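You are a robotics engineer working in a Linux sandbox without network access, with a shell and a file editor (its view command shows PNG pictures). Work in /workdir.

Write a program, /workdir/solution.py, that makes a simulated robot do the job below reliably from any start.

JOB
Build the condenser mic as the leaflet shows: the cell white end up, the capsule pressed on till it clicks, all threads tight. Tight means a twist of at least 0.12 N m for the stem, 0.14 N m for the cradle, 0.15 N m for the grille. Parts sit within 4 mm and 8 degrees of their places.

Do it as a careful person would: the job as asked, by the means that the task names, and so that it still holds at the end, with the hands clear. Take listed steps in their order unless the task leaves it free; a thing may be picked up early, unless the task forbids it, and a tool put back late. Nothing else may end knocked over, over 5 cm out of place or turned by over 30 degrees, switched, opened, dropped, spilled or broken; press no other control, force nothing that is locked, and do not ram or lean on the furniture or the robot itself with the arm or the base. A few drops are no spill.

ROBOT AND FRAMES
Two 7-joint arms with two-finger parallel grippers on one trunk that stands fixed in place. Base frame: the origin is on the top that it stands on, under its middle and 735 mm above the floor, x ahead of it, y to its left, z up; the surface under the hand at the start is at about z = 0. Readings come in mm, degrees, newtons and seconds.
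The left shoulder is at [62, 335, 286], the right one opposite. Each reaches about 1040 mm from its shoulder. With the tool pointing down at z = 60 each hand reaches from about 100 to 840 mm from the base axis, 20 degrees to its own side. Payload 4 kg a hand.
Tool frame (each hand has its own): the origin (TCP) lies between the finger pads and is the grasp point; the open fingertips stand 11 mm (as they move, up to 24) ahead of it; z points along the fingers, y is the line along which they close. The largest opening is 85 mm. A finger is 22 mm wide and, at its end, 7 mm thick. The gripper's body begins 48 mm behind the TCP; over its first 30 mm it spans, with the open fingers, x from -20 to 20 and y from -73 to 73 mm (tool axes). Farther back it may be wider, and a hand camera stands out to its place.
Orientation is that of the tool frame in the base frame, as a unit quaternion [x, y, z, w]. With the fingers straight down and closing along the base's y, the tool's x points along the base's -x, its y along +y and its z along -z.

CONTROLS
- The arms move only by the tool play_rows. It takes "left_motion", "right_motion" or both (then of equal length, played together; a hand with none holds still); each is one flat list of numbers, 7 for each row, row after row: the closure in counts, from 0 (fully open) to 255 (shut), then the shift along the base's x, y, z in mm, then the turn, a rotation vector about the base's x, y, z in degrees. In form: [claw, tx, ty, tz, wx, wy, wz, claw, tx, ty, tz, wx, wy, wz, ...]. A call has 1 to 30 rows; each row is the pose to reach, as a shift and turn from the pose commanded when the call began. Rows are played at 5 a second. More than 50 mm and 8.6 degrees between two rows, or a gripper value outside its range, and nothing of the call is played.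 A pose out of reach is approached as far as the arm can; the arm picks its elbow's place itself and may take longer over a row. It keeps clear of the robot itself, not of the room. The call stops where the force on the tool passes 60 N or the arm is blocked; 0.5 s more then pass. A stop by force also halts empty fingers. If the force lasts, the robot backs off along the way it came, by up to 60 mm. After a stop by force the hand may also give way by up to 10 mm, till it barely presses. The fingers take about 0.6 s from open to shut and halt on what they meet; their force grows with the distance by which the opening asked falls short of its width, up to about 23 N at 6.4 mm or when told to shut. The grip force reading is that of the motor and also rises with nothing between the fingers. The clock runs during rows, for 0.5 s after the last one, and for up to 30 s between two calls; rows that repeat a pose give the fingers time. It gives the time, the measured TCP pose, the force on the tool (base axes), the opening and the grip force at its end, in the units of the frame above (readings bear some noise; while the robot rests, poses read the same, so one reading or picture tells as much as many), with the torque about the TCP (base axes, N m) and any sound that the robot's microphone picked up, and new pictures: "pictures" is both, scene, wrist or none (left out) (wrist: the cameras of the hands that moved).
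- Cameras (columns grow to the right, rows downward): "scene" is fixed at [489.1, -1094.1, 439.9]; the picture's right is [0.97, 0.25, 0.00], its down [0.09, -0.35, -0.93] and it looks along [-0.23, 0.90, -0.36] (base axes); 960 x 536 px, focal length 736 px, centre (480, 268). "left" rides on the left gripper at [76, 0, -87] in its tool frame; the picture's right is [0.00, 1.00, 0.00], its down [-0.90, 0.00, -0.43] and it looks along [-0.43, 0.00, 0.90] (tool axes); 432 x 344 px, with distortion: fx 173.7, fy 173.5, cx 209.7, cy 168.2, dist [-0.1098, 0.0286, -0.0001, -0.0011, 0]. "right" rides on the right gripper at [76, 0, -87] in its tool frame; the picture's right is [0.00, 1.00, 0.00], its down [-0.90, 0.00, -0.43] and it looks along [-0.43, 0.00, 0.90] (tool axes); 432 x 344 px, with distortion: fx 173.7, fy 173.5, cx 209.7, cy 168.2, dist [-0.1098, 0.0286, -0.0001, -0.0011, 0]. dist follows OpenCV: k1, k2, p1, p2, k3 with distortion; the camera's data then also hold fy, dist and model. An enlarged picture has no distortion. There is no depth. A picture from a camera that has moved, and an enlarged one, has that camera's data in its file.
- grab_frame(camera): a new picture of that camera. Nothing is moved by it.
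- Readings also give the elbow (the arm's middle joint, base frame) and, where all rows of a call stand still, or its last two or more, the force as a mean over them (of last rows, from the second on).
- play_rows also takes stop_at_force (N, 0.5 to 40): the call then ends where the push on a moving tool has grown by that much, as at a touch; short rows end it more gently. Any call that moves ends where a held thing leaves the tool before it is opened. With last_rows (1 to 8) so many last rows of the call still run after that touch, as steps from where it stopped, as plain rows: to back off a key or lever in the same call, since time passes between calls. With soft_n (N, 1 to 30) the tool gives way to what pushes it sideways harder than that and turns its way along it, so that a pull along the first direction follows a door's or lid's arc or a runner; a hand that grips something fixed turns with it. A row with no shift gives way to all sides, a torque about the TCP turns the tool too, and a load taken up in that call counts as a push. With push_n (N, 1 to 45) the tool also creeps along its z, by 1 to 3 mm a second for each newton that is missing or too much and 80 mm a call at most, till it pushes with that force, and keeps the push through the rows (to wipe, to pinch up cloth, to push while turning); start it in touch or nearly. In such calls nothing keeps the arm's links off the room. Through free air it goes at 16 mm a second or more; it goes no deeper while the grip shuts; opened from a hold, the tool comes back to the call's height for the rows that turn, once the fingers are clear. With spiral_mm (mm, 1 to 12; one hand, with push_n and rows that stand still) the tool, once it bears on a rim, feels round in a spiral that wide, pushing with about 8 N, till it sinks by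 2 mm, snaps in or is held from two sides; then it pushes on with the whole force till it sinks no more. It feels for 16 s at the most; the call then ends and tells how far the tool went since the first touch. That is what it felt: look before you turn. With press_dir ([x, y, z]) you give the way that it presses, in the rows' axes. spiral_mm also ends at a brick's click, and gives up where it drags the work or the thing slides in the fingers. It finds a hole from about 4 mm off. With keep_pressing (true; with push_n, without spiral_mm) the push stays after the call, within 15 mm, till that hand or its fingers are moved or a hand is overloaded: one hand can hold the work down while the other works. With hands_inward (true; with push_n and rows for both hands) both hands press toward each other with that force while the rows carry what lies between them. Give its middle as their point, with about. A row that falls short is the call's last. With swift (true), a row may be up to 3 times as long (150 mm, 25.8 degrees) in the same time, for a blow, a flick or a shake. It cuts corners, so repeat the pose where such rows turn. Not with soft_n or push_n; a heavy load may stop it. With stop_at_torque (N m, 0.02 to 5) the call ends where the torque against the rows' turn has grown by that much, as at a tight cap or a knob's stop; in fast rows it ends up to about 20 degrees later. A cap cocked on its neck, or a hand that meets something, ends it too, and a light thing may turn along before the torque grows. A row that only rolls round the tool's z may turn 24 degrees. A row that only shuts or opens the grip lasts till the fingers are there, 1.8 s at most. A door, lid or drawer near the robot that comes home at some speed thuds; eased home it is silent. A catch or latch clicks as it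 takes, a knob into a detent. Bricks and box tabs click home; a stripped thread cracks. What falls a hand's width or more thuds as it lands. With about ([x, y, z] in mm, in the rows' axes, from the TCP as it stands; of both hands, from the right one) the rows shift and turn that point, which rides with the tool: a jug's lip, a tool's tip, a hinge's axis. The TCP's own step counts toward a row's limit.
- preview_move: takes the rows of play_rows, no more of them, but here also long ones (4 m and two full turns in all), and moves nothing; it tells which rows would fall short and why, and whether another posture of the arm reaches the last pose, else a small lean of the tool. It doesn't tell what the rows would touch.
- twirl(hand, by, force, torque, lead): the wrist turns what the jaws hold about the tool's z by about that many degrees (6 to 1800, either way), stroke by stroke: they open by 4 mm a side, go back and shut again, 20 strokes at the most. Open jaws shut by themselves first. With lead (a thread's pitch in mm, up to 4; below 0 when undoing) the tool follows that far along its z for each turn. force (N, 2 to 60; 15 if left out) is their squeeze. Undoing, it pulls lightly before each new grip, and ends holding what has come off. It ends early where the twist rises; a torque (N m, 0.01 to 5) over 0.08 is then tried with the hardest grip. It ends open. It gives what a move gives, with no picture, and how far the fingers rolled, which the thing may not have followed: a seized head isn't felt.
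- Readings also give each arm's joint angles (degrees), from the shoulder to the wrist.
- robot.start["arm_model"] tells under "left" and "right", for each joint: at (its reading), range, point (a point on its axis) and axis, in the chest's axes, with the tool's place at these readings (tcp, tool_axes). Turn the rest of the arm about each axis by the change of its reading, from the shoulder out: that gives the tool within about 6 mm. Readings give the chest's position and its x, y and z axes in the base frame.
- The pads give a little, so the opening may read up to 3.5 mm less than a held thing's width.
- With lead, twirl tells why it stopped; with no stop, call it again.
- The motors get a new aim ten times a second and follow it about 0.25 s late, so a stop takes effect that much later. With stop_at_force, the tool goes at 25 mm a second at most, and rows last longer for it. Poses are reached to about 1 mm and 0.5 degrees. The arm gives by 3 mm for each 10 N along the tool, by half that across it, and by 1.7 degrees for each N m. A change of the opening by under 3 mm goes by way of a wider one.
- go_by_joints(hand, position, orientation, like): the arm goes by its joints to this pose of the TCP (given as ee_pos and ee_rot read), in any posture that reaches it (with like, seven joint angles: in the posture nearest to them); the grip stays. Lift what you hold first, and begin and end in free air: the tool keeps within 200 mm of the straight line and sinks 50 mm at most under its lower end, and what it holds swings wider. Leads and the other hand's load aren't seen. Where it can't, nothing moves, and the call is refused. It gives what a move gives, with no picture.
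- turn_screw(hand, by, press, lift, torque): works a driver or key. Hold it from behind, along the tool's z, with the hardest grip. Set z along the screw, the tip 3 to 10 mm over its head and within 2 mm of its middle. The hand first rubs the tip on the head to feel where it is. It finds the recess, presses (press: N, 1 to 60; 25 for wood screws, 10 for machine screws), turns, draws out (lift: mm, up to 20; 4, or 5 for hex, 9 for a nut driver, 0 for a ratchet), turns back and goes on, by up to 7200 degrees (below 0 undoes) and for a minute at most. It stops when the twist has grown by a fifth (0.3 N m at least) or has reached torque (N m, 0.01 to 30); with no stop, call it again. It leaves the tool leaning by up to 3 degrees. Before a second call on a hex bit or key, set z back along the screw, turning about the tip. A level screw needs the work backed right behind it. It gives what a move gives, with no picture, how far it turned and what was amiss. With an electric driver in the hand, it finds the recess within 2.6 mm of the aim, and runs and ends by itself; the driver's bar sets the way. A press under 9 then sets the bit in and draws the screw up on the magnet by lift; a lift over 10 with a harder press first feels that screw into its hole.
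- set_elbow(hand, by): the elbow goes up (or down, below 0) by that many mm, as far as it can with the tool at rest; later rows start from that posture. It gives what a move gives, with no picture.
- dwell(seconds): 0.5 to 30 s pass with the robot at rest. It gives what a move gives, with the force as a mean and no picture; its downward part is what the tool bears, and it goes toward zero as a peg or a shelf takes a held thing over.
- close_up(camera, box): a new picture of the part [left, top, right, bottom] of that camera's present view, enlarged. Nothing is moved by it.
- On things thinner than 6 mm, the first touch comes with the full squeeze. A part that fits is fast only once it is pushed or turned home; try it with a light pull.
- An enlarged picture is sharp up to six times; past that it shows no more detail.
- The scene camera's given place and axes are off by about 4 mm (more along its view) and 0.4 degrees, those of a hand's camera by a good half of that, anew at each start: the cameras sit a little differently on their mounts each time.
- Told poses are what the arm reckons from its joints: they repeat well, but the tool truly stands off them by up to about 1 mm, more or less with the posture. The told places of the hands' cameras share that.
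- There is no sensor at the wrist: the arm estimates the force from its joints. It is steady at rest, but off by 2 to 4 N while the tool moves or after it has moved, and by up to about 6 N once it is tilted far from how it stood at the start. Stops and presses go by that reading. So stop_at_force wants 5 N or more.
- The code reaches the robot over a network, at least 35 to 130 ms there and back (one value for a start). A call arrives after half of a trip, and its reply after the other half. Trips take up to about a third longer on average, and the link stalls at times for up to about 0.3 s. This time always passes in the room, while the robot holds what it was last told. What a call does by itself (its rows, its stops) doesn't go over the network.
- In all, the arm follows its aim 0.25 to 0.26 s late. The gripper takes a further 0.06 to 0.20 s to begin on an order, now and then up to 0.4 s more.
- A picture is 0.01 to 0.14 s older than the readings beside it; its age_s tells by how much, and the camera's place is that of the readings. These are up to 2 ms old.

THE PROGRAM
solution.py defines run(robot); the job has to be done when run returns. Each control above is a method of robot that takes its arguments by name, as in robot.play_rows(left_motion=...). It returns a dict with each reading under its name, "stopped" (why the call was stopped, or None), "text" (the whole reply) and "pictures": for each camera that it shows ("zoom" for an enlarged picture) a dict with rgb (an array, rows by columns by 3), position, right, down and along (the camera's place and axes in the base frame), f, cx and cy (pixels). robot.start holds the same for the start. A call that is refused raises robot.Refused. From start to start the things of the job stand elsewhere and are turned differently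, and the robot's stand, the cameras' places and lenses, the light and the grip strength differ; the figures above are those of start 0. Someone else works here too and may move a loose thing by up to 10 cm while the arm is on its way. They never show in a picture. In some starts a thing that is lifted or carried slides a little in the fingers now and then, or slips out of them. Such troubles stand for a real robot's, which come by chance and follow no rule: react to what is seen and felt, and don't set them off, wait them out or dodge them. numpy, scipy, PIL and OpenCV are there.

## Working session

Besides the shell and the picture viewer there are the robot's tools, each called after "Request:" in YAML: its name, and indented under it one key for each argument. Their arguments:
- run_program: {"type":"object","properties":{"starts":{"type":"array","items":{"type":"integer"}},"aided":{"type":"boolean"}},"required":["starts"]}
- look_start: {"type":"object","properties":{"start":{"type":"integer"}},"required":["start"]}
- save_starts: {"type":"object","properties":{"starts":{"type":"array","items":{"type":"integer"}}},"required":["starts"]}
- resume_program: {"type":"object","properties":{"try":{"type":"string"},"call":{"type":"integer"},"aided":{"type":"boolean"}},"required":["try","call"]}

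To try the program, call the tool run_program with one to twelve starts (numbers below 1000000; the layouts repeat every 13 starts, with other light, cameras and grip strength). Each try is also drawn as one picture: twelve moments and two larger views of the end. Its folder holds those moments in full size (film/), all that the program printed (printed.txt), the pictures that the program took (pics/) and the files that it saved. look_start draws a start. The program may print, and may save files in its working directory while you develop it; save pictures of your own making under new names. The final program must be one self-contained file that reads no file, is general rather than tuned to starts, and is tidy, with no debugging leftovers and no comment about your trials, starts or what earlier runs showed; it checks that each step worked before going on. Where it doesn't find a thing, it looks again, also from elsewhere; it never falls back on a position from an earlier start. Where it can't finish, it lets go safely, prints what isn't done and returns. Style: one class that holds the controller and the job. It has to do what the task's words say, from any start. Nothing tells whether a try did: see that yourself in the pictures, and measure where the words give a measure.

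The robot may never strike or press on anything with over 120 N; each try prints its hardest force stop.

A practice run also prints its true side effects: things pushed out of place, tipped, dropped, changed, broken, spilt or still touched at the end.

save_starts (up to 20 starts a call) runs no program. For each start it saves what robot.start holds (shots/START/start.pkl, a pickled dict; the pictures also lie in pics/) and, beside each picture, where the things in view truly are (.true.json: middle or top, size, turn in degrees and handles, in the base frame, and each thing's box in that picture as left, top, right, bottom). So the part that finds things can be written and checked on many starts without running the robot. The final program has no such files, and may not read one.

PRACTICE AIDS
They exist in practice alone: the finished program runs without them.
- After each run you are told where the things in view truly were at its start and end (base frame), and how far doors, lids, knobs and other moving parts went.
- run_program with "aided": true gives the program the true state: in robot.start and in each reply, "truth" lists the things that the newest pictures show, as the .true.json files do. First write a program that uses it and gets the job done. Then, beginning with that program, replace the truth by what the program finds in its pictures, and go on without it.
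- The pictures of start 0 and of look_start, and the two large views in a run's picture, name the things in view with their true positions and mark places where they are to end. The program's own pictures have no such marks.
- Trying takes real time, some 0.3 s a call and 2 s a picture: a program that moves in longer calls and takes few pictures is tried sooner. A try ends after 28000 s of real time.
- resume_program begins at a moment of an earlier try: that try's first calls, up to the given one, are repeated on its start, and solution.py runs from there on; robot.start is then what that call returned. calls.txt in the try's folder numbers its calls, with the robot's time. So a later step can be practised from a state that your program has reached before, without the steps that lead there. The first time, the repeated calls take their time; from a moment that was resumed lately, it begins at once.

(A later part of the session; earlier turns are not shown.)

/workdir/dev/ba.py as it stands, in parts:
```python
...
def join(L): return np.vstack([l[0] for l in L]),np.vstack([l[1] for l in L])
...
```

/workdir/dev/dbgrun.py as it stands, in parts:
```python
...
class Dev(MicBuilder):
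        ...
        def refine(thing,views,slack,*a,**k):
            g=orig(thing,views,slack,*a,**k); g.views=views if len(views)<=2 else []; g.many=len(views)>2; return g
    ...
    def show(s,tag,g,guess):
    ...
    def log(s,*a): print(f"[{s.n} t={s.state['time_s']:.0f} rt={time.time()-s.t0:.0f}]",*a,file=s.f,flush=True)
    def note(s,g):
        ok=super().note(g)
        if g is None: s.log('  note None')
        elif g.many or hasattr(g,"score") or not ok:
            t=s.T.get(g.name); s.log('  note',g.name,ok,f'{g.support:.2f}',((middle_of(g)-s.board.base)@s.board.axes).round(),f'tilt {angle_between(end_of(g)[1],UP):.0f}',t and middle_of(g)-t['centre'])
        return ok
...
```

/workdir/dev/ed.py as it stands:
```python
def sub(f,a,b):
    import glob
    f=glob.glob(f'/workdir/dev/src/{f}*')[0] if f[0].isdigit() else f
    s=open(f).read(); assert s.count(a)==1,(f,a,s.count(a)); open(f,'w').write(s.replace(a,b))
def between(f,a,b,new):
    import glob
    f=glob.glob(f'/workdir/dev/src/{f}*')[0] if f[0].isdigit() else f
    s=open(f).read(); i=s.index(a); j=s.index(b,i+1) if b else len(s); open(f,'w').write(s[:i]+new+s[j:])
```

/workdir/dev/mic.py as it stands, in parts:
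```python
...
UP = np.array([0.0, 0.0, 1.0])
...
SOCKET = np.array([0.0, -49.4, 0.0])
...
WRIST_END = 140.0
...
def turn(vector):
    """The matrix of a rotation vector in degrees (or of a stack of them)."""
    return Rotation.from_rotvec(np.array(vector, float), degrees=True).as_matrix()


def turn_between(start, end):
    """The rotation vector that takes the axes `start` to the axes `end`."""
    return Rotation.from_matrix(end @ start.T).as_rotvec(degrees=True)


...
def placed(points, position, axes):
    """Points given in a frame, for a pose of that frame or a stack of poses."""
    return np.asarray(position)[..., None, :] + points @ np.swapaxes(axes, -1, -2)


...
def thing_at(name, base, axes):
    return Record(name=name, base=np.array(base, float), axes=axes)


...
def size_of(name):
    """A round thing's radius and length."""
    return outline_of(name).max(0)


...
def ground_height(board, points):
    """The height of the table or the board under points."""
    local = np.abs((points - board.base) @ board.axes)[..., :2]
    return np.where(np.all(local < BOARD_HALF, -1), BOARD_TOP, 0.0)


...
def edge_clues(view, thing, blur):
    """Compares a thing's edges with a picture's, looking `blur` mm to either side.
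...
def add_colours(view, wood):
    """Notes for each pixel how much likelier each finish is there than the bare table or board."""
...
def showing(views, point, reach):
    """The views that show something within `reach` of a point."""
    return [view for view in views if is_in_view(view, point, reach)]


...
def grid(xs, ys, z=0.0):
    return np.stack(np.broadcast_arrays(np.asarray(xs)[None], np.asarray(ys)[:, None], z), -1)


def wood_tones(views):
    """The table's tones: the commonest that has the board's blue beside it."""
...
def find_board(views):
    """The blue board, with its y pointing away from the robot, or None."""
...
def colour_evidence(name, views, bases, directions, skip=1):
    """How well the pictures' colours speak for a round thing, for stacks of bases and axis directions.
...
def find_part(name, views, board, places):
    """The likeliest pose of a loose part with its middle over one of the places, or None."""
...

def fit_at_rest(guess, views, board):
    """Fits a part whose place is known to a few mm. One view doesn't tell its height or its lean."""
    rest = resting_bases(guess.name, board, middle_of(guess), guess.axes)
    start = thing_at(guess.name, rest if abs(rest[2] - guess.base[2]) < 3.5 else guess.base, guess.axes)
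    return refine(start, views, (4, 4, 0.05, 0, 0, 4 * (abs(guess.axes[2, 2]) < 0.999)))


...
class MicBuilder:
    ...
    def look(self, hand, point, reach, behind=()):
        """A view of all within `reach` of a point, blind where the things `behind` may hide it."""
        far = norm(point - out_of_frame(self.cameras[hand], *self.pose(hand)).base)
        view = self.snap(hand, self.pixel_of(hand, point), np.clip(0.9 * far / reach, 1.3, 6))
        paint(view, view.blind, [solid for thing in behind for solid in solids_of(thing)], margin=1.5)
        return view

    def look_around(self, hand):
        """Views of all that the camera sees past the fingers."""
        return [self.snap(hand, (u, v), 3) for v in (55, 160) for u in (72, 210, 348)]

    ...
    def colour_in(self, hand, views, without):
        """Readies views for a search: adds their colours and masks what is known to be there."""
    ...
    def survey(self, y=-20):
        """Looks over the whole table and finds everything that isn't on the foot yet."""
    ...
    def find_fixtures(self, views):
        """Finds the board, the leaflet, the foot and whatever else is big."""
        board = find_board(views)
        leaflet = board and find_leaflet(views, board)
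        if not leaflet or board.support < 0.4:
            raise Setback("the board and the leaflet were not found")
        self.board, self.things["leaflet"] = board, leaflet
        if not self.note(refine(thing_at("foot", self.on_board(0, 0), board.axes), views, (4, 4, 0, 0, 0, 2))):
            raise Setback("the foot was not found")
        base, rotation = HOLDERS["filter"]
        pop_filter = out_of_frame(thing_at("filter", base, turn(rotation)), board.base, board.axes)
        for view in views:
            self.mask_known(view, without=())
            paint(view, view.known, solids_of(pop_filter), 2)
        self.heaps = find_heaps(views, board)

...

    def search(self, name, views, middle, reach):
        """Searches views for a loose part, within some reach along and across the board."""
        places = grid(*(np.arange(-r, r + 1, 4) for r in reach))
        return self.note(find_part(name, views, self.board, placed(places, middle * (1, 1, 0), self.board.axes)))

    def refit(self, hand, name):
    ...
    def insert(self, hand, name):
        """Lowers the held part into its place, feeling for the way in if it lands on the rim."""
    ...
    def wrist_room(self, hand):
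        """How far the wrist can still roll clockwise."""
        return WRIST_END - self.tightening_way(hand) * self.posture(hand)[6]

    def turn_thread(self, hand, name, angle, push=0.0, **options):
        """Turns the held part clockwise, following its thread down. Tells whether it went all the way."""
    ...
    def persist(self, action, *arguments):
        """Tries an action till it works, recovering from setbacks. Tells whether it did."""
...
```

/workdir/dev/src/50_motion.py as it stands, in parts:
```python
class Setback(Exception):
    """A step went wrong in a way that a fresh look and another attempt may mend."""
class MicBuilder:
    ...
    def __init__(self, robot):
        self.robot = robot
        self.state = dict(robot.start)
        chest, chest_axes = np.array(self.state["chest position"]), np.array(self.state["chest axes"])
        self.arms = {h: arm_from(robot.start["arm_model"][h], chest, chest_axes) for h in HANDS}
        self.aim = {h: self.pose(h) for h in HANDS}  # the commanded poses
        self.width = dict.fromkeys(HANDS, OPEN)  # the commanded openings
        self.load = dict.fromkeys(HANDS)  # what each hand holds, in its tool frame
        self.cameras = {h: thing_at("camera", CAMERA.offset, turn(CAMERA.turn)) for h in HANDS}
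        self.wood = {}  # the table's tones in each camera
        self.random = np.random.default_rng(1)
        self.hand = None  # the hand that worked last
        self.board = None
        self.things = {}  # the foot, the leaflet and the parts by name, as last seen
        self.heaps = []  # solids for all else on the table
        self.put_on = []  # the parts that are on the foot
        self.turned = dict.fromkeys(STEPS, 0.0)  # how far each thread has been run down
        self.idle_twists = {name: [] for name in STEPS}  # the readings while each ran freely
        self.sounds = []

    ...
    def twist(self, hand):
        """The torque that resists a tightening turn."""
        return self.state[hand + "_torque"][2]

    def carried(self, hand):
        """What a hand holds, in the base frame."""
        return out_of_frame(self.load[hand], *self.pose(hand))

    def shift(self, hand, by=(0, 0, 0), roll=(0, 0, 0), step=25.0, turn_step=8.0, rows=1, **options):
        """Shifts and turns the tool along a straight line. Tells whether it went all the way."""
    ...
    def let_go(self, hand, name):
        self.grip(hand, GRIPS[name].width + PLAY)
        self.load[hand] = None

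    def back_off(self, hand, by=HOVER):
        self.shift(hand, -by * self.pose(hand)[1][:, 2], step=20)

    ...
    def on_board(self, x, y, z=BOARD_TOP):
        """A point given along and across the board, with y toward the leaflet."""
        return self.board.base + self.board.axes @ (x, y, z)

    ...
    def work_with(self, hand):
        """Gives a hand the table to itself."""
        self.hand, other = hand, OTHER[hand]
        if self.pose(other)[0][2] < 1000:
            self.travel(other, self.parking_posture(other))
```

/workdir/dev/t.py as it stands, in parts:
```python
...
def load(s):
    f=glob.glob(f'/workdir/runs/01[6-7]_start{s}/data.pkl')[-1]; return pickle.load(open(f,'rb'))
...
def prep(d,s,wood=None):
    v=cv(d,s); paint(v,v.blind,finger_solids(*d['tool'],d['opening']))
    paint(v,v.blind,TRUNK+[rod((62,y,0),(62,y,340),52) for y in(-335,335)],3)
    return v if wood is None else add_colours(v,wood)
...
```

```bash
cd /workdir/dev; cat src/80_job.py dbgrun.py fake.py
```

```text
    # -----------------------------------------------------------------------------------------
    # Putting parts on
    # -----------------------------------------------------------------------------------------
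    def line_up(self, hand, height):
        """Holds the part upright over its place, with its lower end at a height over the foot's underside."""
        now = self.carried(hand)
        seat = self.seat_of(now.name, height)
        axes = seat.axes if now.name == "filter" else turn_onto(now.axes[:, 2], UP) @ now.axes
        self.settle(hand, *tool_poses(self.load[hand], seat.base, axes))

    def height_held(self, hand):
        return end_of(self.carried(hand))[0][2] - self.things["foot"].base[2]

    def travel_over_seat(self, hand, name, grasps, height, aside=0.0):
        """Goes to the handiest of some grasps on a part, as if that stood at a height over its place."""
        positions, axes = on_thing(self.seat_of(name, height), *grasps)
        penalty = np.minimum(self.seat_hardship(hand, name, grasps), 1e3)
        if STEPS[name].pitch:
            wrists = self.postures_for(hand, positions, axes)[0][:, 6]
            penalty += 0.3 * np.abs(self.tightening_way(hand) * wrists + STROKE / 2)
        return self.travel_to(hand, positions + aside, axes, penalty)

    def bring(self, hand, name):
        """Carries the held part over its place and measures both.

        The filter's dark tip only shows against the board, so that is measured beside the foot.
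        """
        step = STEPS[name]
        if name == "filter":
            aside = 0.6 * self.things["foot"].axes @ SOCKET
            self.travel_over_seat(hand, name, self.grasps_as_held(hand, 1), step.meets + 14, aside)
        else:
            self.travel_over_seat(hand, name, self.grasps_as_held(hand, 24), step.meets + 45)
        self.check_load(hand)
        self.check_mount(hand, step.on)
        self.line_up(hand, step.meets + 14)
        if name != "filter":
            self.check_load(hand)

    def is_down(self, hand, name):
        """Whether the held part has gone past the rim into its place."""
        step = STEPS[name]
        return self.height_held(hand) < step.rests + min(0.6 * (step.meets - step.rests), 3.2)

    def insert(self, hand, name):
        """Lowers the held part into its place, feeling for the way in if it lands on the rim."""
        step = STEPS[name]
        self.bring(hand, name)
        self.line_up(hand, step.meets + 3)
        self.sounds.clear()
        self.lower(hand, step.meets - step.rests + 9)
        self.log("inserted", name, self.height_held(hand), step.rests, self.force(hand))
        if name == "capsule" and self.height_held(hand) < step.meets - 4:
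            self.press_home(hand)
        elif not self.is_down(hand, name):
            self.shift(hand, rows=2, push_n=10, spiral_mm=3)
            self.log("spiral", self.state["text"][:300], self.height_held(hand))
        self.check_grip(hand, name)
        if not self.is_down(hand, name) or (name == "capsule" and not self.press_home(hand)):
            raise Setback(f"the {name} did not go in")
        self.things[name] = self.seat_of(name, step.rests if step.pitch else step.ends)
        self.put_on.append(name)

    def press_home(self, hand):
        """Presses harder and harder till a click has been heard. Tells whether it has."""
        for force in (12, 12, 12):
            if not any("snap" in sound or "click" in sound for sound in self.sounds):
                self.lower(hand, 8, force, step=1)
                self.log("pressed", self.height_held(hand), self.force(hand))
        return any("snap" in sound or "click" in sound for sound in self.sounds)

    def tightening_way(self, hand):
        """Whether the last joint's reading grows (1) or falls (-1) as the tool rolls clockwise."""
        _, axes, _, joint_axes = forward(self.arms[hand], self.posture(hand))
        return np.sign(joint_axes[6] @ axes[:, 2])

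    def wrist_room(self, hand):
        """How far the wrist can still roll clockwise."""
        return WRIST_END - self.tightening_way(hand) * self.posture(hand)[6]

    def turn_thread(self, hand, name, angle, push=0.0, **options):
        """Turns the held part clockwise, following its thread down. Tells whether it went all the way."""
        before = self.pose(hand)[1]
        went = self.shift(hand, -(STEPS[name].pitch * angle / 360 + push) * UP,
                          angle * self.aim[hand][1][:, 2], turn_step=22, **options)
        rolled = turn_between(before, self.pose(hand)[1]) @ before[:, 2]
        self.turned[name] += angle if went else (rolled + 30) % 360 - 30
        return went

    def make_room(self, hand, name, wanted):
        """Takes a new grip on a thread, farther back, unless the wrist has room to turn as far as wanted."""
        if self.wrist_room(hand) < wanted:
            back = min(WRIST_END + STROKE / 2 - self.wrist_room(hand), STROKE)
            self.let_go(hand, name)
            self.shift(hand, roll=-back * self.aim[hand][1][:, 2], turn_step=22)
            self.close_on(hand, name)

    def run_down(self, hand, name):
        """Screws the held part down in quick strokes to just short of its seat."""
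        step = STEPS[name]
        whole = 360 * (step.rests - step.ends) / step.pitch - 30
        for count in range(15):
            if self.turned[name] > whole - 10:
                return
            stroke = np.clip(min(whole - self.turned[name], self.wrist_room(hand)), 1, STROKE)
            if not self.turn_thread(hand, name, stroke, push=0.7 * (count == 0), stop_at_torque=0.4):
                self.log("stroke stopped", name, self.turned[name])
                return
            self.idle_twists[name].append(self.twist(hand))
            self.make_room(hand, name, np.clip(whole - self.turned[name] + 60, 0, STROKE - 30))

    def tighten(self, hand, name):
        """Turns on in small steps till the twist leaps, or stays up, far beyond the readings' scatter."""
        step, twists = STEPS[name], []
        idle = np.mean(self.idle_twists[name] + [0.0])
        for _ in range(int(450 / step.creep)):
            self.make_room(hand, name, step.creep)
            self.turn_thread(hand, name, step.creep)
            twists.append(self.twist(hand) - idle)
            if twists[-1] > 0.43 or sum(twists[-6:]) > 6 * step.twist and len(twists) > 5:
                self.log("tighten", name, round(self.turned[name]), np.round(100 * np.array(self.idle_twists[name])).astype(int), np.round(100 * np.array(twists)).astype(int))
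                return
        raise Setback(f"the {name} does not get tight")

    def body_holds(self, hand):
        """Poses in which a hand holds the body from the side, clear of the other's turns, and their hardship."""
        body, tip = self.things["body"], tip_reach(GRIPS["body"].width)
        axes = np.array([turn((0, slant, 0)) @ fingers_down(yaw) for slant in (90, 80, 70, 60) for yaw in (0, 180)])
        positions, axes = spun(46 * UP + (12 - tip) * axes[:, :, 2], axes, 36)
        positions, axes = body.base + positions.reshape(-1, 3), axes.reshape(-1, 3, 3)
        solids = self.obstacles(hand, without=["body", "cell", "capsule", "ring", "grille"], parked=True)
        solids += [rod(body.base + low * UP, body.base + (low + 200) * UP, radius)
                   for low, radius in ((102, 42), (122, 68), (205, 110))]
        above = self.postures_for(OTHER[hand], body.base + np.outer((130, 200), UP), fingers_down([0, 0]))[0]
        solids += [rod(*forward(self.arms[OTHER[hand]], posture)[2][[joint, joint + 2]], LINK_RADIUS + 40)
                   for posture in above for joint in (1, 3)]
        return positions, axes, self.hardship(hand, positions, axes, GRIPS["body"].width + 6, solids, lift=0)

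    def hold_body(self):
        """Has a hand grip the body from the side, so that it can't turn in the cradle. Tells which."""
        holds = {hand: self.body_holds(hand) for hand in HANDS}
        costs = {hand: holds[hand][2].min() + self.seat_hardship(OTHER[hand], "grille", top_grasps("grille")).min()
                 for hand in HANDS}
        hand = min(HANDS, key=costs.get)
        if costs[hand] == np.inf:
            raise Setback("no hand can hold the body")
        positions, axes, cost = holds[hand]
        self.work_with(hand)
        self.grip(hand, GRIPS["body"].width + 6 + PLAY)
        i = self.travel_to(hand, positions - HOVER * axes[:, :, 2], axes, cost)
        position = positions[i] - self.things["body"].base
        self.check_mount(hand, "body")
        self.reach_in(hand, "body", self.things["body"].base + position, axes[i], 45)
        before = self.force(hand)
        self.close_on(hand, "body")
        self.log("holding", hand, costs, axes[i][:, 2], self.force(hand) - before, self.posture(hand))
        return hand

    def regrip(self, hand, name):
        """Takes hold, from straight above, of a thread that is on the foot already."""
        step, grasps = STEPS[name], top_grasps(name)
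        height = max(step.rests - step.pitch * self.turned[name] / 360, step.ends)
        self.things[name] = self.seat_of(name, height)
        self.grip(hand, GRIPS[name].width + PLAY)
        i = self.travel_over_seat(hand, name, grasps, height + HOVER)
        self.check_mount(hand, name)
        self.reach_in(hand, name, *on_thing(self.seat_of(name, height), grasps[0][i], grasps[1][i]), 35)
        self.close_on(hand, name)

    def screw(self, hand, name):
        """Screws a part down and tight. The grille needs the other hand to hold the body."""
        held, self.load[hand] = self.load[hand], None
        holder = None
        if name == "grille" or not held or norm(held.base[:2]) > 1 or angle_between(held.axes[:, 2], -UP) > 1.5:
            if held:
                self.let_go(hand, name)
                self.back_off(hand)
            if name == "grille":
                holder = self.hold_body()
                hand = OTHER[holder]
            self.regrip(hand, name)
        self.run_down(hand, name)
        self.tighten(hand, name)
        self.let_go(hand, name)
        self.things[name] = self.seat_of(name, STEPS[name].ends)
        self.back_off(hand)
        self.is_in_place(hand, name)
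        if holder:
            self.let_go(holder, "body")
            self.work_with(holder)
            self.back_off(holder)

    def mount(self, name):
        """Does one step of the leaflet, or what is left of it."""
        if name not in self.put_on:
            self.insert(self.fetch(name), name)
        if STEPS[name].pitch:
            self.screw(self.hand, name)
        else:
            self.let_go(self.hand, name)
            self.back_off(self.hand)
            self.is_in_place(self.hand, name)

    def recover(self, keep):
        """Gets the hands clear after a setback. A part that is held well is kept if `keep` says so."""
        for hand in sorted(HANDS, key=lambda hand: self.pose(hand)[1][2, 2]):
            if self.load[hand]:
                name = self.load[hand].name
                self.shift(hand, np.clip(STEPS[name].meets + 30 - self.height_held(hand), 0, 70) * UP, step=8)
                self.check_grip(hand, name)
                if name != "filter" and not (keep and self.slant_of_load(hand) < 20):
                    self.put_aside(hand)
            elif self.pose(hand)[0][2] < 300:
                self.grip(hand, max(self.width[hand], self.opening(hand) + PLAY * (self.width[hand] == 0)))
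                self.back_off(hand, 60)

    def persist(self, action, *arguments):
        """Tries an action till it works, recovering from setbacks. Tells whether it did."""
        for attempt in range(7):
            try:
                if attempt:
                    self.recover(keep=attempt % 2)
                action(*arguments)
                return True
            except Setback as setback:
                print(f"Setback: {setback}.")
                self.log("SETBACK", setback)
            if self.state["time_s"] > TIME_LIMIT:
                break
        return False

    def log(self, *words):
        pass

    def get_bearings(self):
        for hand in HANDS:
            self.calibrate(hand)
        self.board = self.glimpse_board()
        if not self.board:
            raise Setback("the board was not found")
        self.hand = min(HANDS, key=lambda hand: norm(self.arms[hand].shoulder - self.board.base))
        self.survey()

    def withdraw(self):
        for hand in HANDS:
            self.work_with(hand)

    def build(self):
        left = list(STEPS)
        if self.persist(self.get_bearings):
            while left and self.persist(self.mount, left[0]):
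                left.pop(0)
        if left:
            self.persist(self.recover, False)
        self.persist(self.withdraw)
        print("Not done: " + ", ".join(left) + "." if left else "The microphone is built.")


def run(robot):
    MicBuilder(robot).build()
"""development harness: logs to a file, saves fits as pictures"""
import sys,time,pickle,traceback,os; sys.path.insert(0,'/workdir/dev')
import importlib.util, shutil
shutil.copy(os.environ.get('MIC','/workdir/dev/mic.py'),'mic_used.py')
spec=importlib.util.spec_from_file_location('mic','mic_used.py'); mic=importlib.util.module_from_spec(spec); sys.modules['mic']=mic; spec.loader.exec_module(mic)
from mic import *
np.set_printoptions(precision=2,suppress=True,linewidth=400,legacy='1.25')
NAME={'trim ring':'ring','pop filter':'filter'}
def short(n): n=n.replace('microphone ',''); return NAME.get(n,n)
LIMIT=2700
class Dev(MicBuilder):
    def __init__(s,robot):
        s.f=open('log.txt','w'); s.t0=time.time(); s.n=0; s.T={}; s.k=0; s.fits=[]; s.shots=[]; super().__init__(robot); os.makedirs('fit',exist_ok=True)
        orig=mic.refine
        def refine(thing,views,slack,*a,**k):
            g=orig(thing,views,slack,*a,**k); g.views=views if len(views)<=2 else []; g.many=len(views)>2; return g
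        mic.refine=refine
        for name in ('fit_in_hand','fit_at_rest','fit_filter_in_hand'):
            def wrap(f=getattr(mic,name),name=name):
                def g(*a,**k):
                    r=f(*a,**k); s.show(name,r,a[0]); return r
                return g
            setattr(mic,name,wrap())
        ov=mic.view_of
        def view_of(p,*a):
            v=ov(p,*a); v.rgb=p['rgb']; v.call=s.n; return v
        mic.view_of=view_of
    def show(s,tag,g,guess):
        ims=[]
        for v in g.views[:3]:
            im=(v.rgb*(1-.3*v.blind[...,None])).astype(np.uint8)
            p,_=edges_of(g.name,(v.eye-g.base)@g.axes,2.0)
            for u in project(v,placed(p,g.base,g.axes)):
                if np.all(np.abs(u)<5000): cv2.circle(im,tuple(np.round(u*16).astype(int)),12,(255,0,255),-1,cv2.LINE_AA,4)
            cv2.putText(im,f'{s.n} {tag} {g.name} {g.support:.2f}',(4,16),0,.5,(255,255,0)); ims.append(im)
        cv2.imwrite(f'fit/{s.n:04d}_{tag}_{g.name}.jpg',np.hstack(ims)[...,::-1])
        d=end_of(g)[0]-end_of(guess)[0]; t=s.T.get(g.name); e=''
        if t and t['call']>=s.n-2: e=f"truth err {middle_of(g)-t['centre']} tilt {t['tilt']}"
        s.log(' ',tag,g.name,f'sup {g.support:.2f} d',d,f'rot {angle_between(end_of(g)[1],end_of(guess)[1]):.1f} tilt {angle_between(end_of(g)[1],UP):.1f}',e)
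    def call(s,c,**k):
        if time.time()-s.t0>LIMIT or s.n>3000 or os.path.exists('/workdir/STOP'): raise KeyError('guard')
        s.n+=1; r=super().call(c,**k)
        for t in r.get('truth',[]): s.T[short(t['name'])]=dict(t,call=s.n)
        extra=[l for l in r['text'].splitlines() if l.startswith('heard') or 'out of reach' in l]
        if extra or r['stopped']: s.log('  !',c,r['stopped'],extra,{h:s.force(h).round(1).tolist() for h in HANDS if h+'_motion' in k})
        return r
    def snap(s,h,*a,**k):
        v=super().snap(h,*a,**k)
        s.shots.append(dict(call=s.n,hand=h,tool=s.pose(h),opening=s.opening(h),eye=v.eye,axes=v.axes,f=v.f,centre=v.centre,load=s.load[h] and thing_at(s.load[h].name,s.load[h].base,s.load[h].axes),truth={k:t for k,t in s.T.items() if t['call']==s.n})); return v
    def log(s,*a): print(f"[{s.n} t={s.state['time_s']:.0f} rt={time.time()-s.t0:.0f}]",*a,file=s.f,flush=True)
    def note(s,g):
        ok=super().note(g)
        if g is None: s.log('  note None')
        elif g.many or hasattr(g,"score") or not ok:
            t=s.T.get(g.name); s.log('  note',g.name,ok,f'{g.support:.2f}',((middle_of(g)-s.board.base)@s.board.axes).round(),f'tilt {angle_between(end_of(g)[1],UP):.0f}',t and middle_of(g)-t['centre'])
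        return ok
    def plan_for(s,n):
        p=super().plan_for(n); T=s.things[n]
        s.log(f"PLAN {n} {p.hand} cost {p.cost:.0f} tilt {angle_between((T.axes@p.grasp[1])[:,2],-UP):.0f} slant {angle_between(p.grasp[1][:,2],-UP):.0f}",'' if not p.goal else (((p.goal.base-s.board.base)@s.board.axes).round(),p.goal.axes[:,2].round(1))); return p
    def check_mount(s,h,n,*a,**k):
        old=s.things[n]; old=thing_at(n,old.base,old.axes); r=super().check_mount(h,n,*a,**k); s.show('mount',s.things[n],old); return r
    def is_in_place(s,h,n):
        r=super().is_in_place(h,n); s.show('inspect',s.seen,s.things[n]); s.log('  TRUE',{k:(t['centre'],t['tilt'],t['yaw']) for k,t in s.T.items() if k in(n,'foot')}); return r
    def close_on(s,h,n):
        f=s.force(h)
        try: super().close_on(h,n)
        finally: s.log('  closed',h,n,s.opening(h),s.state[h+'_grasp_force'],'dF',s.force(h)-f) if n not in s.put_on or n=='body' else 0
def run(robot,cls=Dev):
    m=cls(robot)
    try: m.build()
    except Exception: m.log(traceback.format_exc()); print(traceback.format_exc()[-300:])
    finally:
        m.log('END',m.put_on); pickle.dump(m.shots,open('shots.pkl','wb')); print('put on',len(m.put_on),'t',m.state['time_s']); import resource; m.log('rss',resource.getrusage(0).ru_maxrss/1e3,'cpu',time.process_time())
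"""kinematic dry run: no physics, perception replaced by the saved world"""
from t import *
import copy
class Kin:
    class Refused(Exception): pass
    def __init__(s,n): s.start=pickle.load(open(f'/workdir/shots/{n}/start.pkl','rb')); s.m=None; s.n=0; s.tz=0
    def rep(s,h,p,A,q): return {'stopped':None,'text':'',h+'_ee_pos':p,h+'_ee_rot':Rotation.from_matrix(A).as_quat(),h+'_joint angles':q}
    def go_by_joints(s,hand,position,orientation,like):
        s.n+=1; return s.rep(hand,position,Rotation.from_quat(orientation).as_matrix(),like)
    def play_rows(s,pictures,left_motion=None,right_motion=None,**k):
        h='left' if left_motion else 'right'; r=np.array(left_motion or right_motion).reshape(-1,7)[-1]; p,A=s.m.pose(h); p=p+r[1:4]; A=turn(r[4:])@A
        q0=s.m.posture(h); c=[inverse(s.m.arms[h],p[None],A[None],f) for f in (0,1)]
        q,room=min(c,key=lambda c:np.abs(c[0][0]-q0)[:6].max()); q=q[0]
        if np.abs(r[1:]).max()<1e-6: q=q0
        elif room[0]<-10: print('   !! limit',h,q.round(),room)
        o=s.rep(h,p,A,q); o[h+'_opening']=max(OPEN-r[0]/3,s.m.w.get(h,0) if r[0]>250 else 0); return o
class Dry(MicBuilder):
    w={}
    def log(s,*a):
        if a[0] in('SETBACK','holding','no hold'): print('  ',*a)
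    def route(s,h,g):
        try: return super().route(h,g)
        except Setback:
            E=np.array([s.posture(h),g]); so=s.floor()+s.obstacles(h); b=s.carried_balls(h)
            print('   route',E.round(),forward(s.arms[h],E)[0].round(),s.postures_gap(h,E,so,b)); 
            for e in E:
                G=[s.postures_gap(h,e[None],[x],b)[0] for x in so]; i=np.argmin(G); print('     ',G[i],so[i].centre,so[i].half)
            raise
    def close_on(s,h,n): s.w[h]=GRIPS[n].width; super().close_on(h,n)
    def calibrate(s,h): pass
    def glimpse_board(s): return s.W['board']
    def look_around(s,h): return []
    def colour_in(s,*a,**k): return []
    def survey(s,y=-20):
        for x in (190,0,-190): s.view_from_above(x,y); print(s.hand[0],end='')
        print(); s.things=copy.deepcopy(s.W['things']); s.heaps=s.W['heaps']
    def confirm(s,h,n): pass
    def refit_load(s,h): return True
    def check_mount(s,h,n): pass
    def is_in_place(s,h,n): return True
    def press_home(s,h): return True
    def tighten(s,h,n): pass
    def lower(s,h,by,**k): s.shift(h,-(by-5 if by!=16 else 8)*UP)
    def plan_for(s,n):
        t=time.time(); p=super().plan_for(n); T=s.things[n]
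        print(f"  {n:8s}{p.hand:6s}cost {p.cost:.0f} tilt {angle_between((T.axes@p.grasp[1])[:,2],-UP):.0f} slant {angle_between(p.grasp[1][:,2],-UP):.0f}",'' if not p.goal else ('-> ',((p.goal.base-s.board.base)@s.board.axes).round(),p.goal.axes[:,2].round(1)),f't={time.time()-t:.1f}'); return p
def world(n):
    if n!=6: return pickle.load(open(f'worlds/{n}.pkl','rb'))
    T=truth(6); B=thing_at('board',np.array(T['board']['centre'])*[1,1,0],turn(T['board']['yaw']*UP)); th={}
    for k in LOOSE: th[k]=true_thing(T,k) or true_thing(T,k,B.axes@turn((26,0,0))@UP)
    th['foot']=thing_at('foot',B.base+9*UP,B.axes); th['filter']=thing_at('filter',B.base+B.axes@(220,49,163),B.axes@turn((90,0,0)))
    A=turn(T['leaflet']['yaw']*UP); th['leaflet']=thing_at('leaflet',np.array(T['leaflet']['centre'])*[1,1,0]-94*A[:,1],A@turn((-29.4,0,0)))
    return dict(board=B,things=th,heaps=[])
if __name__=='__main__':
  for n in map(int,sys.argv[1:]):
    r=Kin(n); m=Dry(r); r.m=m; m.W=world(n); t=time.time(); print('==',n,end=' ')
    try: m.build()
    except Setback as e: print('FAIL',e)
    print('  done',len(m.put_on),'moves',r.n,f'{time.time()-t:.0f}s',flush=True)
```

```bash
cd /workdir/dev; cat > e2.py <<'EOF'
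from ed import *
sub('47','''


def fit_at_rest(''','''

def find_foot(views, board, places, axes):
    """The likeliest pose of the foot with its middle over one of the places, if in doubt with these axes."""
    places = places.reshape(-1, 3)
    bases = places * (1, 1, 0) + ground_height(board, places)[:, None] * UP
    base = bases[colour_evidence("foot", views, bases, UP + 0 * bases, skip=5).argmax()]
    views = showing(views, base, 60)
    if not views:
        return None
    base = refine(thing_at("foot", base, axes), views, (8, 8, 0, 0, 0, 0), (6, 4, 2, 1)).base
    turns = [axes @ turn(yaw * UP) for yaw in range(0, 360, 6)]
    marks = [sum(edge_clues(view, thing_at("socket", base, turned), 1.5)[3].sum() for view in views)
             for turned in turns]
    fits = [refine(thing_at("foot", base, start), views, (3, 3, 0, 0, 0, 3))
            for start in (axes, turns[np.argmax(marks)])]
    return fits[1] if fits[1].evidence > 1.05 * fits[0].evidence else fits[0]


def fit_at_rest(''')
sub('60','''        if not self.note(refine(thing_at("foot", self.on_board(0, 0), board.axes), views, (4, 4, 0, 0, 0, 2))):
            raise Setback("the foot was not found")
''','''        if not self.note(find_foot(views, board, self.places_round(board.base, (280, 130)), board.axes)):
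            raise Setback("the foot was not found")
''')
sub('60','''    def search(self, name, views, middle, reach):
        """Searches views for a loose part, within some reach along and across the board."""
        places = grid(*(np.arange(-r, r + 1, 4) for r in reach))
        return self.note(find_part(name, views, self.board, placed(places, middle * (1, 1, 0), self.board.axes)))
''','''    def places_round(self, middle, reach):
        """A grid on the table, within some reach of a point along and across the board."""
        return placed(grid(*(np.arange(-r, r + 1, 4) for r in reach)), middle * (1, 1, 0), self.board.axes)

    def search(self, name, views, middle, reach):
        return self.note(find_part(name, views, self.board, self.places_round(middle, reach)))
''')
between('60','    def check_mount(',None,'''    def move_mic(self, by):
        for part in ["foot"] + self.put_on:
            self.things[part].base = self.things[part].base + by

    def seek_mic(self, hand):
        """Looks from higher up for where the foot stands now."""
        stack, foot = ["foot"] + self.put_on, self.things["foot"]
        self.shift(hand, 90 * UP)
        views = self.colour_in(hand, self.look_around(hand), without=stack)
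        fit = find_foot(views, self.board, self.places_round(foot.base, (140, 140)), foot.axes)
        if fit and fit.support > 0.3:
            self.move_mic(fit.base - foot.base)
            foot.axes = fit.axes

    def check_mount(self, hand, name, socket=False):
        """Measures where the foot or a part on it stands, and moves the whole mic's place with it."""
        thing, stack = self.things[name], ["foot"] + self.put_on
        before = [self.things[part] for part in stack[stack.index(name) + 1:]]
        before += [self.carried(hand)] if self.load[hand] else []
        if name == "foot":
            views = [self.look(hand, thing.base + 15 * UP, 70, before),
                     self.look(hand, thing.base + 30 * UP + socket * thing.axes @ SOCKET, 30, before)]
        else:
            views = [self.look(hand, thing.base + (size_of(name)[1] - 15) * UP, size_of(name)[0] + 18, before)]
        fit = refine(thing, views, (3, 3, 0.1, 0, 0, 3 * (name == "foot")))
        if socket:
            rim = refine(thing_at("socket", fit.base, fit.axes), views[1:], (1, 1, 0, 0, 0, 0), (0.7, 0.4, 0.2))
            self.log("socket", (rim.base - fit.base) @ fit.axes, rim.support)
            fit.base = rim.base
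        self.seen = fit
        if fit.support < 0.25:
            self.seek_mic(hand)
            raise Setback(f"the {name} is not where it should be")
        self.move_mic(fit.base - thing.base)
        thing.axes = fit.axes

    def is_in_place(self, hand, name):
        """Whether a part is seen to stand in its place."""
        seat = self.things[name]
        reach = size_of(name)[0] + (10 if name == "filter" else 20)
        top = seat.base if name == "filter" else seat.base + (size_of(name)[1] - 5) * UP
        fit = refine(seat, [self.look(hand, top, reach)], (0.5, 0.5, 4, 0, 0, 0))
        self.log("inspect", name, fit.base - seat.base, fit.support)
        self.seen = fit
        return fit.support > 0.25 and abs(fit.base[2] - seat.base[2]) < 4

    def inspect(self, hand, name):
        """Checks from above a part that was put on, if need be from two sides, and else seeks it on the table."""
        if self.is_in_place(hand, name):
            return
        roll = 60 if self.wrist_room(hand) > WRIST_END else -60
        self.shift(hand, roll=roll * self.aim[hand][1][:, 2], turn_step=15)
        if self.is_in_place(hand, name):
            return
        seat = self.things[name]
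        self.put_on.remove(name)
        self.survey()
        if name in self.things:
            self.turned[name] = 0.0
            raise Setback(f"the {name} did not stay on")
        self.things[name] = seat
        self.put_on.append(name)
        self.unseen.append(name)

''')
sub('50','''        self.put_on = []  # the parts that are on the foot
''','''        self.put_on = []  # the parts that are on the foot
        self.unseen = []  # those of them that were only felt to go in
''')
sub('80','self.check_mount(hand, step.on)','self.check_mount(hand, step.on, socket=name == "filter")')
sub('80','''            if not self.turn_thread(hand, name, stroke, push=0.7 * (count == 0), stop_at_torque=0.4):
                self.log("stroke stopped", name, self.turned[name])
                return
''','''            if not self.turn_thread(hand, name, stroke, push=0.7 * (count == 0), stop_at_torque=0.4):
                self.shift(hand, rows=3)
                self.log("stroke stopped", name, self.turned[name], self.twist(hand))
                if self.twist(hand) > 0.3:
                    return
''')
sub('80','''        self.back_off(hand)
        self.is_in_place(hand, name)
        if holder:
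            self.let_go(holder, "body")
            self.work_with(holder)
            self.back_off(holder)
''','''        if holder:
            self.let_go(holder, "body")
            self.back_off(holder)
        self.hand = hand
''')
sub('80','''            self.let_go(self.hand, name)
            self.back_off(self.hand)
            self.is_in_place(self.hand, name)
''','''            self.let_go(self.hand, name)
        self.back_off(self.hand)
        self.inspect(self.hand, name)
''')
sub('80','''        print("Not done: "''','''        if self.unseen:
            print("Felt to go in, but not seen in place: " + ", ".join(self.unseen) + ".")
        print("Not done: "''')
sub('dbgrun.py',"s.show('mount',s.things[n],old)","s.show('mount',s.seen,old)")
EOF
python3 e2.py && ./build.sh; cat det.py t.py | head -120; cat ../solution.py; cat yaws.py ev.py
```

```text
from t import *
def one(s):
    D=load(s); T=D['truth']; t0=time.time()
    V=[prep(d,s) for d in D['data'] if d['tag']=='survey']; wood=wood_tones(V); V=[add_colours(v,wood) for v in V]
    B=find_board(V); yaw=lambda t:np.degrees(np.arctan2(t.axes[1,0],t.axes[0,0]))
    L=find_leaflet(V,B); Lt=T['leaflet']
    out=[f"== {s} board {B.base[:2]-T['board']['centre'][:2]} {yaw(B)-T['board']['yaw']:.2f} sup {B.support:.2f} leaflet {((L.base-Lt['centre'])@turn(Lt['yaw']*UP))[:2]} {yaw(L)-Lt['yaw']:.1f} sup {L.support:.2f} t={time.time()-t0:.1f}"]
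    F=refine(thing_at('foot',B.base+9*UP,B.axes),V,(3,3,0,0,0,2))
    P=refine(thing_at('filter',B.base+B.axes@(220,49,163),B.axes@turn((90,0,0))),V,(2,2,1,1,1,2))
    out.append(f"   foot {F.base[:2]-T['foot']['centre'][:2]} {F.support:.2f} filter {(middle_of(P)-B.base)@B.axes} {P.support:.2f}")
    for v in V: paint(v,v.known,solids_of(B)[1:3]+solids_of(F)+solids_of(P),2); paint(v,v.known,solids_of(L),4)
    H=find_heaps(V,B)
    for v in V: paint(v,v.known,H,2)
    places=placed(grid(np.arange(-380,381,4),np.arange(-260,240,4)),B.base,B.axes); found=[]
    for n in LOOSE:
        t0=time.time(); g=find_part(n,V,B,places) if n!='ring' else settle_on_edges(thing_at(n,B.base+B.axes@(245,-45,17),B.axes),V,B,(3,2,1.2,.7,.4))
        if g is None: out.append(f'   {n} NONE'); continue
        found.append(g); e=middle_of(g)-T[n]['centre']; tilt=angle_between(g.axes[:,2],UP)
        bad=norm(e)>3 or abs(tilt-T[n]['tilt'])>5
        out.append(f"   {n:8s} {e} tilt {tilt:.0f}/{T[n]['tilt']} sup {g.support:.2f} col {g.colours:.0f} ev {g.evidence:.0f} t={time.time()-t0:.1f} {'BAD' if bad else ''}")
        for v in V: paint(v,v.known,solids_of(g),1.5)
    print('\n'.join(out),len(H),flush=True); pickle.dump(dict(board=B,heaps=H,things={t.name:t for t in found+[L,F,P]}),open(f'/workdir/dev/worlds/{s%13}.pkl','wb'))
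    sheet([draw((v.rgb*(1-.35*v.known[...,None])).astype(np.uint8),v,found+[B,L,F,P],k=1) for v in V],f'/workdir/pics/d{s}.png',3)
for s in map(int,sys.argv[1:]): one(s)
import resource; print('maxrss',resource.getrusage(0).ru_maxrss/1e3)
"""offline helpers"""
import sys,json,pickle,glob,time; sys.path.insert(0,'/workdir/dev')
import numpy as np, cv2
from PIL import Image
from x import sheet
import mic
from mic import *
np.set_printoptions(precision=2,suppress=True,linewidth=170)
NAME={'trim ring':'ring','pop filter':'filter'}
def short(n): n=n.replace('microphone ',''); return NAME.get(n,n)
def truth(s):
    T={}
    for c in ['scene','left','right']:
        for t in json.load(open(f'/workdir/shots/{s%13}/pics/000_{c}.true.json'))['things']: T.setdefault(short(t['name']),t)
    return T
def seed_world(m,T):
    b=T['board']; m.board=Record(centre=np.array(b['centre'])*[1,1,0],axes=turn([0,0,b['yaw']]))
    m.main,m.helper='right','left'
    l=T['leaflet']; m.clutter=[box(l['centre'],turn([0,0,l['yaw']])@turn([-28,0,0]),(210,30,150)), rod(np.array(T['filter']['centre'])*[1,1,0],np.array(T['filter']['centre'])*[1,1,0]+[0,0,200],36)]
class Fake:
    class Refused(Exception): pass
    def __init__(s,n): s.start=pickle.load(open(f'/workdir/shots/{n}/start.pkl','rb'))
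    def go_by_joints(s,hand,position,orientation,like):
        print('   go',hand,np.round(position),np.round(like))
        return {'stopped':None,'text':'',hand+'_ee_pos':position,hand+'_ee_rot':orientation,hand+'_joint angles':like}
def load(s):
    f=glob.glob(f'/workdir/runs/01[6-7]_start{s}/data.pkl')[-1]; return pickle.load(open(f,'rb'))
STARTS=[0,14,15,16,17,18,20,21,22,23,24,25]
def draw(rgb,view,things,k=2,cols=((255,0,255),(0,255,0),(0,255,255),(255,255,0),(255,0,0),(255,255,255)),sp=None):
    im=cv2.resize(rgb,None,fx=k,fy=k,interpolation=cv2.INTER_CUBIC)
    for i,t in enumerate(things):
        p,_=edges_of(t.name,(view.eye-t.base)@t.axes,sp or SPACING.get(t.name,2.0))
        for u in (project(view,placed(p,t.base,t.axes))+.5)*k-.5:
            if np.all(np.abs(u)<5000): cv2.circle(im,tuple(np.round(u*16).astype(int)),10,cols[i%len(cols)],-1,cv2.LINE_AA,4)
    return im
def ortho(d,view,centre,axes,half,res):
    g=np.arange(-half,half+1e-6,res); P=centre+g[None,:,None]*axes[:,0]-g[:,None,None]*axes[:,1]
    return sample(d['rgb'],project(view,P))
C0=np.array([75.7,0,-87.4]); A0=Rotation.from_rotvec([-20,-20,88.3],degrees=True).as_matrix()
def vw(d,m=np.zeros(6)):
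    P,A=d['tool']; return view_of(d,P+A@(C0+A0@m[:3]),A@A0@turn(m[3:]))
_M={}
def mount(s):
    if s not in _M:
        F=[d for d in load(s)['data'] if d['tag']=='finger' and d['hand']=='right']; V=[vw(d) for d in F]
        g=refine(thing_at('fingers',*F[0]['tool']),V,[3,3,3,.25,.25,.25],blurs=(4,3,2,1.2,.7,.4,.2,.1,.1),pivot=V[0].eye)
        _M[s]=((V[0].eye-g.base)@g.axes,g.axes.T@V[0].axes,g.support)
    return _M[s]
def cv(d,s):
    c,a,_=mount(s); P,A=d['tool']; v=view_of(d,P+A@c,A@a); v.rgb=d['rgb']; v.tool=d['tool']; return v
def true_thing(T,n,axis=None):
    t=T[n]; L=size_of(n)[1]
    if axis is None and t['tilt']<5: return thing_at(n,[*t['centre'][:2],t['foot_top_z'][0]],np.eye(3))
    if axis is not None: return thing_at(n,np.array(t['centre'])-unit(axis)*L/2,axes_along(axis))
def prep(d,s,wood=None):
    v=cv(d,s); paint(v,v.blind,finger_solids(*d['tool'],d['opening']))
    paint(v,v.blind,TRUNK+[rod((62,y,0),(62,y,340),52) for y in(-335,335)],3)
    return v if wood is None else add_colours(v,wood)
def rect_axis(t): return np.round(t.axes[:,2],2)
import sys
sys.path.insert(0, '/workdir/dev')
from dbgrun import run
import sys,pickle,re,glob; sys.path.insert(0,'/workdir/dev')
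import mic
for d in sys.argv[1:]:
    S=pickle.load(open(d+'/shots.pkl','rb')); L=open(d+'/log.txt').read(); o=[d[-11:]]
    def last(n,c,after=False):
        xs=[(s['call'],s['truth'][n]['yaw']) for s in S if n in s['truth'] and (s['call']>=c if after else s['call']<=c)]
        return (xs[0] if after else xs[-1]) if xs else (0,999)
    for n,on in (('stem','foot'),('cradle','stem'),('grille','body')):
        a=re.findall(r'\[(\d+) .*inserted '+n,L); b=re.findall(r'\[(\d+) .*tighten '+n+r' (\d+)',L)
        if not a or not b: continue
        a=int(a[-1]); c=int(b[-1][0]); w=lambda x:(x+180)%360-180
        d1=w(last(n,a)[1]-last(n,c,True)[1]); d0=w(last(on,a)[1]-last(on,c,True)[1]); df=w(last('foot',a)[1]-last('foot',c,True)[1])
        o.append(f'{n} rolled {b[-1][1]} own {d1:.0f} under {d0:.0f} foot {df:.0f} |')
    print(*o)
"""events in aided runs: things moved before being touched; slides in hand"""
import sys,pickle,re,glob; sys.path.insert(0,'/workdir/dev')
import mic,numpy as np
for d in sys.argv[1:]:
    S=pickle.load(open(d+'/shots.pkl','rb')); L=open(d+'/log.txt').read(); o=[d[-11:]]
    for n in list(mic.STEPS)+['foot']:
        c=re.findall(r'\[(\d+) .*closed \w+ '+n,L); c=int(c[0]) if c else 60
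        P=[(s['call'],np.array(s['truth'][n]['centre'])) for s in S if n in s['truth'] and s['call']<c]
        for a,b in zip(P,P[1:]):
            if np.linalg.norm(a[1]-b[1])>3: o.append(f'MOVED {n} {a[0]}-{b[0]} {b[1]-a[1]}')
    for m in re.finditer(r'\[(\d+) .*fit_in_hand (\w+) sup (\S+) d \[(.*?)\] rot (\S+)',L):
        v=np.array(m[4].split(),float)
        if np.linalg.norm(v)>2 or float(m[5])>2.5: o.append(f'[{m[1]} {m[2]} {m[3]} {v.round(1)} r{m[5]}]')
    print(*o)
```

```bash
cd /workdir/dev; export OMP_NUM_THREADS=1 OPENBLAS_NUM_THREADS=1; cat > ff.py <<'EOF'
from t import *
for s in map(int,sys.argv[1:]):
    D=load(s); T=D['truth']
    V=[prep(d,s) for d in D['data'] if d['tag']=='survey']; wood=wood_tones(V); V=[add_colours(v,wood) for v in V]
    B=find_board(V); o=[]
    for y0,VV in ((0,V),(50,V),(0,V[6:12]),(120,V[6:12])):
        t0=time.time(); F=find_foot(VV,B,placed(grid(np.arange(-280,281,4),np.arange(-130,131,4)),B.base,B.axes),B.axes@turn(y0*UP))
        o.append(f"{(F.base-B.base)} yaw {turn_between(B.axes,F.axes)[2]:.1f} sup {F.support:.2f} t{time.time()-t0:.1f}")
    print(s,' | '.join(o),flush=True)
EOF
python3 ff.py 0 14 15 16 17 18 > o1.txt & python3 ff.py 20 21 22 23 24 25 > o2.txt; wait; cat o1.txt o2.txt
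```

```text
0 [-0.2   0.43  9.  ] yaw 0.4 sup 0.51 t2.9 | [-0.21  0.43  9.  ] yaw 0.4 sup 0.51 t2.8 | [-0.15  0.25  9.  ] yaw 0.1 sup 0.54 t0.5 | [-0.14  0.26  9.  ] yaw 0.1 sup 0.54 t0.6
14 [-0.8   0.46  9.  ] yaw 0.0 sup 0.51 t2.9 | [-0.8   0.47  9.  ] yaw 0.1 sup 0.51 t2.9 | [-0.62  0.47  9.  ] yaw 0.2 sup 0.54 t0.5 | [-0.62  0.47  9.  ] yaw 0.2 sup 0.54 t0.5
15 [-0.73  0.61  9.  ] yaw 1.0 sup 0.49 t3.3 | [-0.73  0.61  9.  ] yaw 1.0 sup 0.49 t3.3 | [-0.86  0.69  9.  ] yaw -0.4 sup 0.48 t0.6 | [-0.85  0.7   9.  ] yaw -0.4 sup 0.48 t0.8
16 [-0.3   0.37  9.  ] yaw -0.1 sup 0.49 t3.0 | [-0.31  0.38  9.  ] yaw -0.1 sup 0.49 t3.2 | [-0.28 -0.    9.  ] yaw -0.0 sup 0.52 t0.6 | [-0.28 -0.    9.  ] yaw -0.1 sup 0.52 t0.8
17 [-0.21  0.26  9.  ] yaw 0.4 sup 0.46 t2.5 | [-0.21  0.27  9.  ] yaw 0.4 sup 0.46 t2.0 | [-0.05 -0.03  9.  ] yaw -0.1 sup 0.48 t0.7 | [-0.05 -0.03  9.  ] yaw -0.1 sup 0.48 t0.8
18 [-0.3   0.35  9.  ] yaw 0.1 sup 0.51 t3.1 | [-0.3   0.36  9.  ] yaw 0.1 sup 0.51 t2.2 | [-0.14  0.65  9.  ] yaw -0.2 sup 0.52 t0.5 | [-0.11  0.72  9.  ] yaw -0.2 sup 0.51 t0.5
20 [0.12 0.3  9.  ] yaw 0.4 sup 0.48 t3.4 | [0.12 0.31 9.  ] yaw 0.4 sup 0.48 t3.3 | [-0.27 -0.21  9.  ] yaw 0.6 sup 0.47 t0.8 | [-0.25 -0.2   9.  ] yaw 0.5 sup 0.47 t0.7
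21 [-0.26  0.51  9.  ] yaw 0.4 sup 0.46 t3.3 | [-0.26  0.52  9.  ] yaw 0.5 sup 0.46 t3.1 | [-0.51  0.07  9.  ] yaw -0.1 sup 0.52 t0.8 | [-0.5   0.09  9.  ] yaw -0.1 sup 0.52 t0.8
22 [-0.36  0.52  9.  ] yaw 0.4 sup 0.50 t2.3 | [-0.36  0.52  9.  ] yaw 0.4 sup 0.50 t2.6 | [-0.5   0.26  9.  ] yaw 0.1 sup 0.54 t0.7 | [-0.5   0.26  9.  ] yaw 0.1 sup 0.54 t0.6
23 [-0.03  0.41  9.  ] yaw 0.4 sup 0.48 t2.6 | [-0.04  0.42  9.  ] yaw 0.5 sup 0.48 t2.2 | [-0.26  0.23  9.  ] yaw 0.2 sup 0.49 t0.5 | [-0.26  0.24  9.  ] yaw 0.2 sup 0.49 t0.5
24 [ 0.42 -0.32  9.  ] yaw -0.1 sup 0.50 t2.3 | [ 0.42 -0.31  9.  ] yaw -0.1 sup 0.50 t1.9 | [ 0.36 -0.45  9.  ] yaw 0.1 sup 0.54 t0.4 | [ 0.36 -0.44  9.  ] yaw 0.1 sup 0.54 t0.5
25 [-0.2   0.05  9.  ] yaw 0.2 sup 0.47 t3.4 | [-0.2   0.05  9.  ] yaw 0.2 sup 0.47 t2.9 | [-0.13 -0.24  9.  ] yaw 0.3 sup 0.50 t0.6 | [-0.12 -0.23  9.  ] yaw 0.3 sup 0.50 t0.5
```

```bash
cd /workdir; cat > solution.py <<'EOF'
import sys
sys.path.insert(0, '/workdir/dev')
import dbgrun
class F(dbgrun.Dev):
    def build(s):
        s.persist(s.get_bearings); s.persist(s.mount,'filter')
def run(robot): dbgrun.run(robot,F)
EOF
```

```text
(no output)
```

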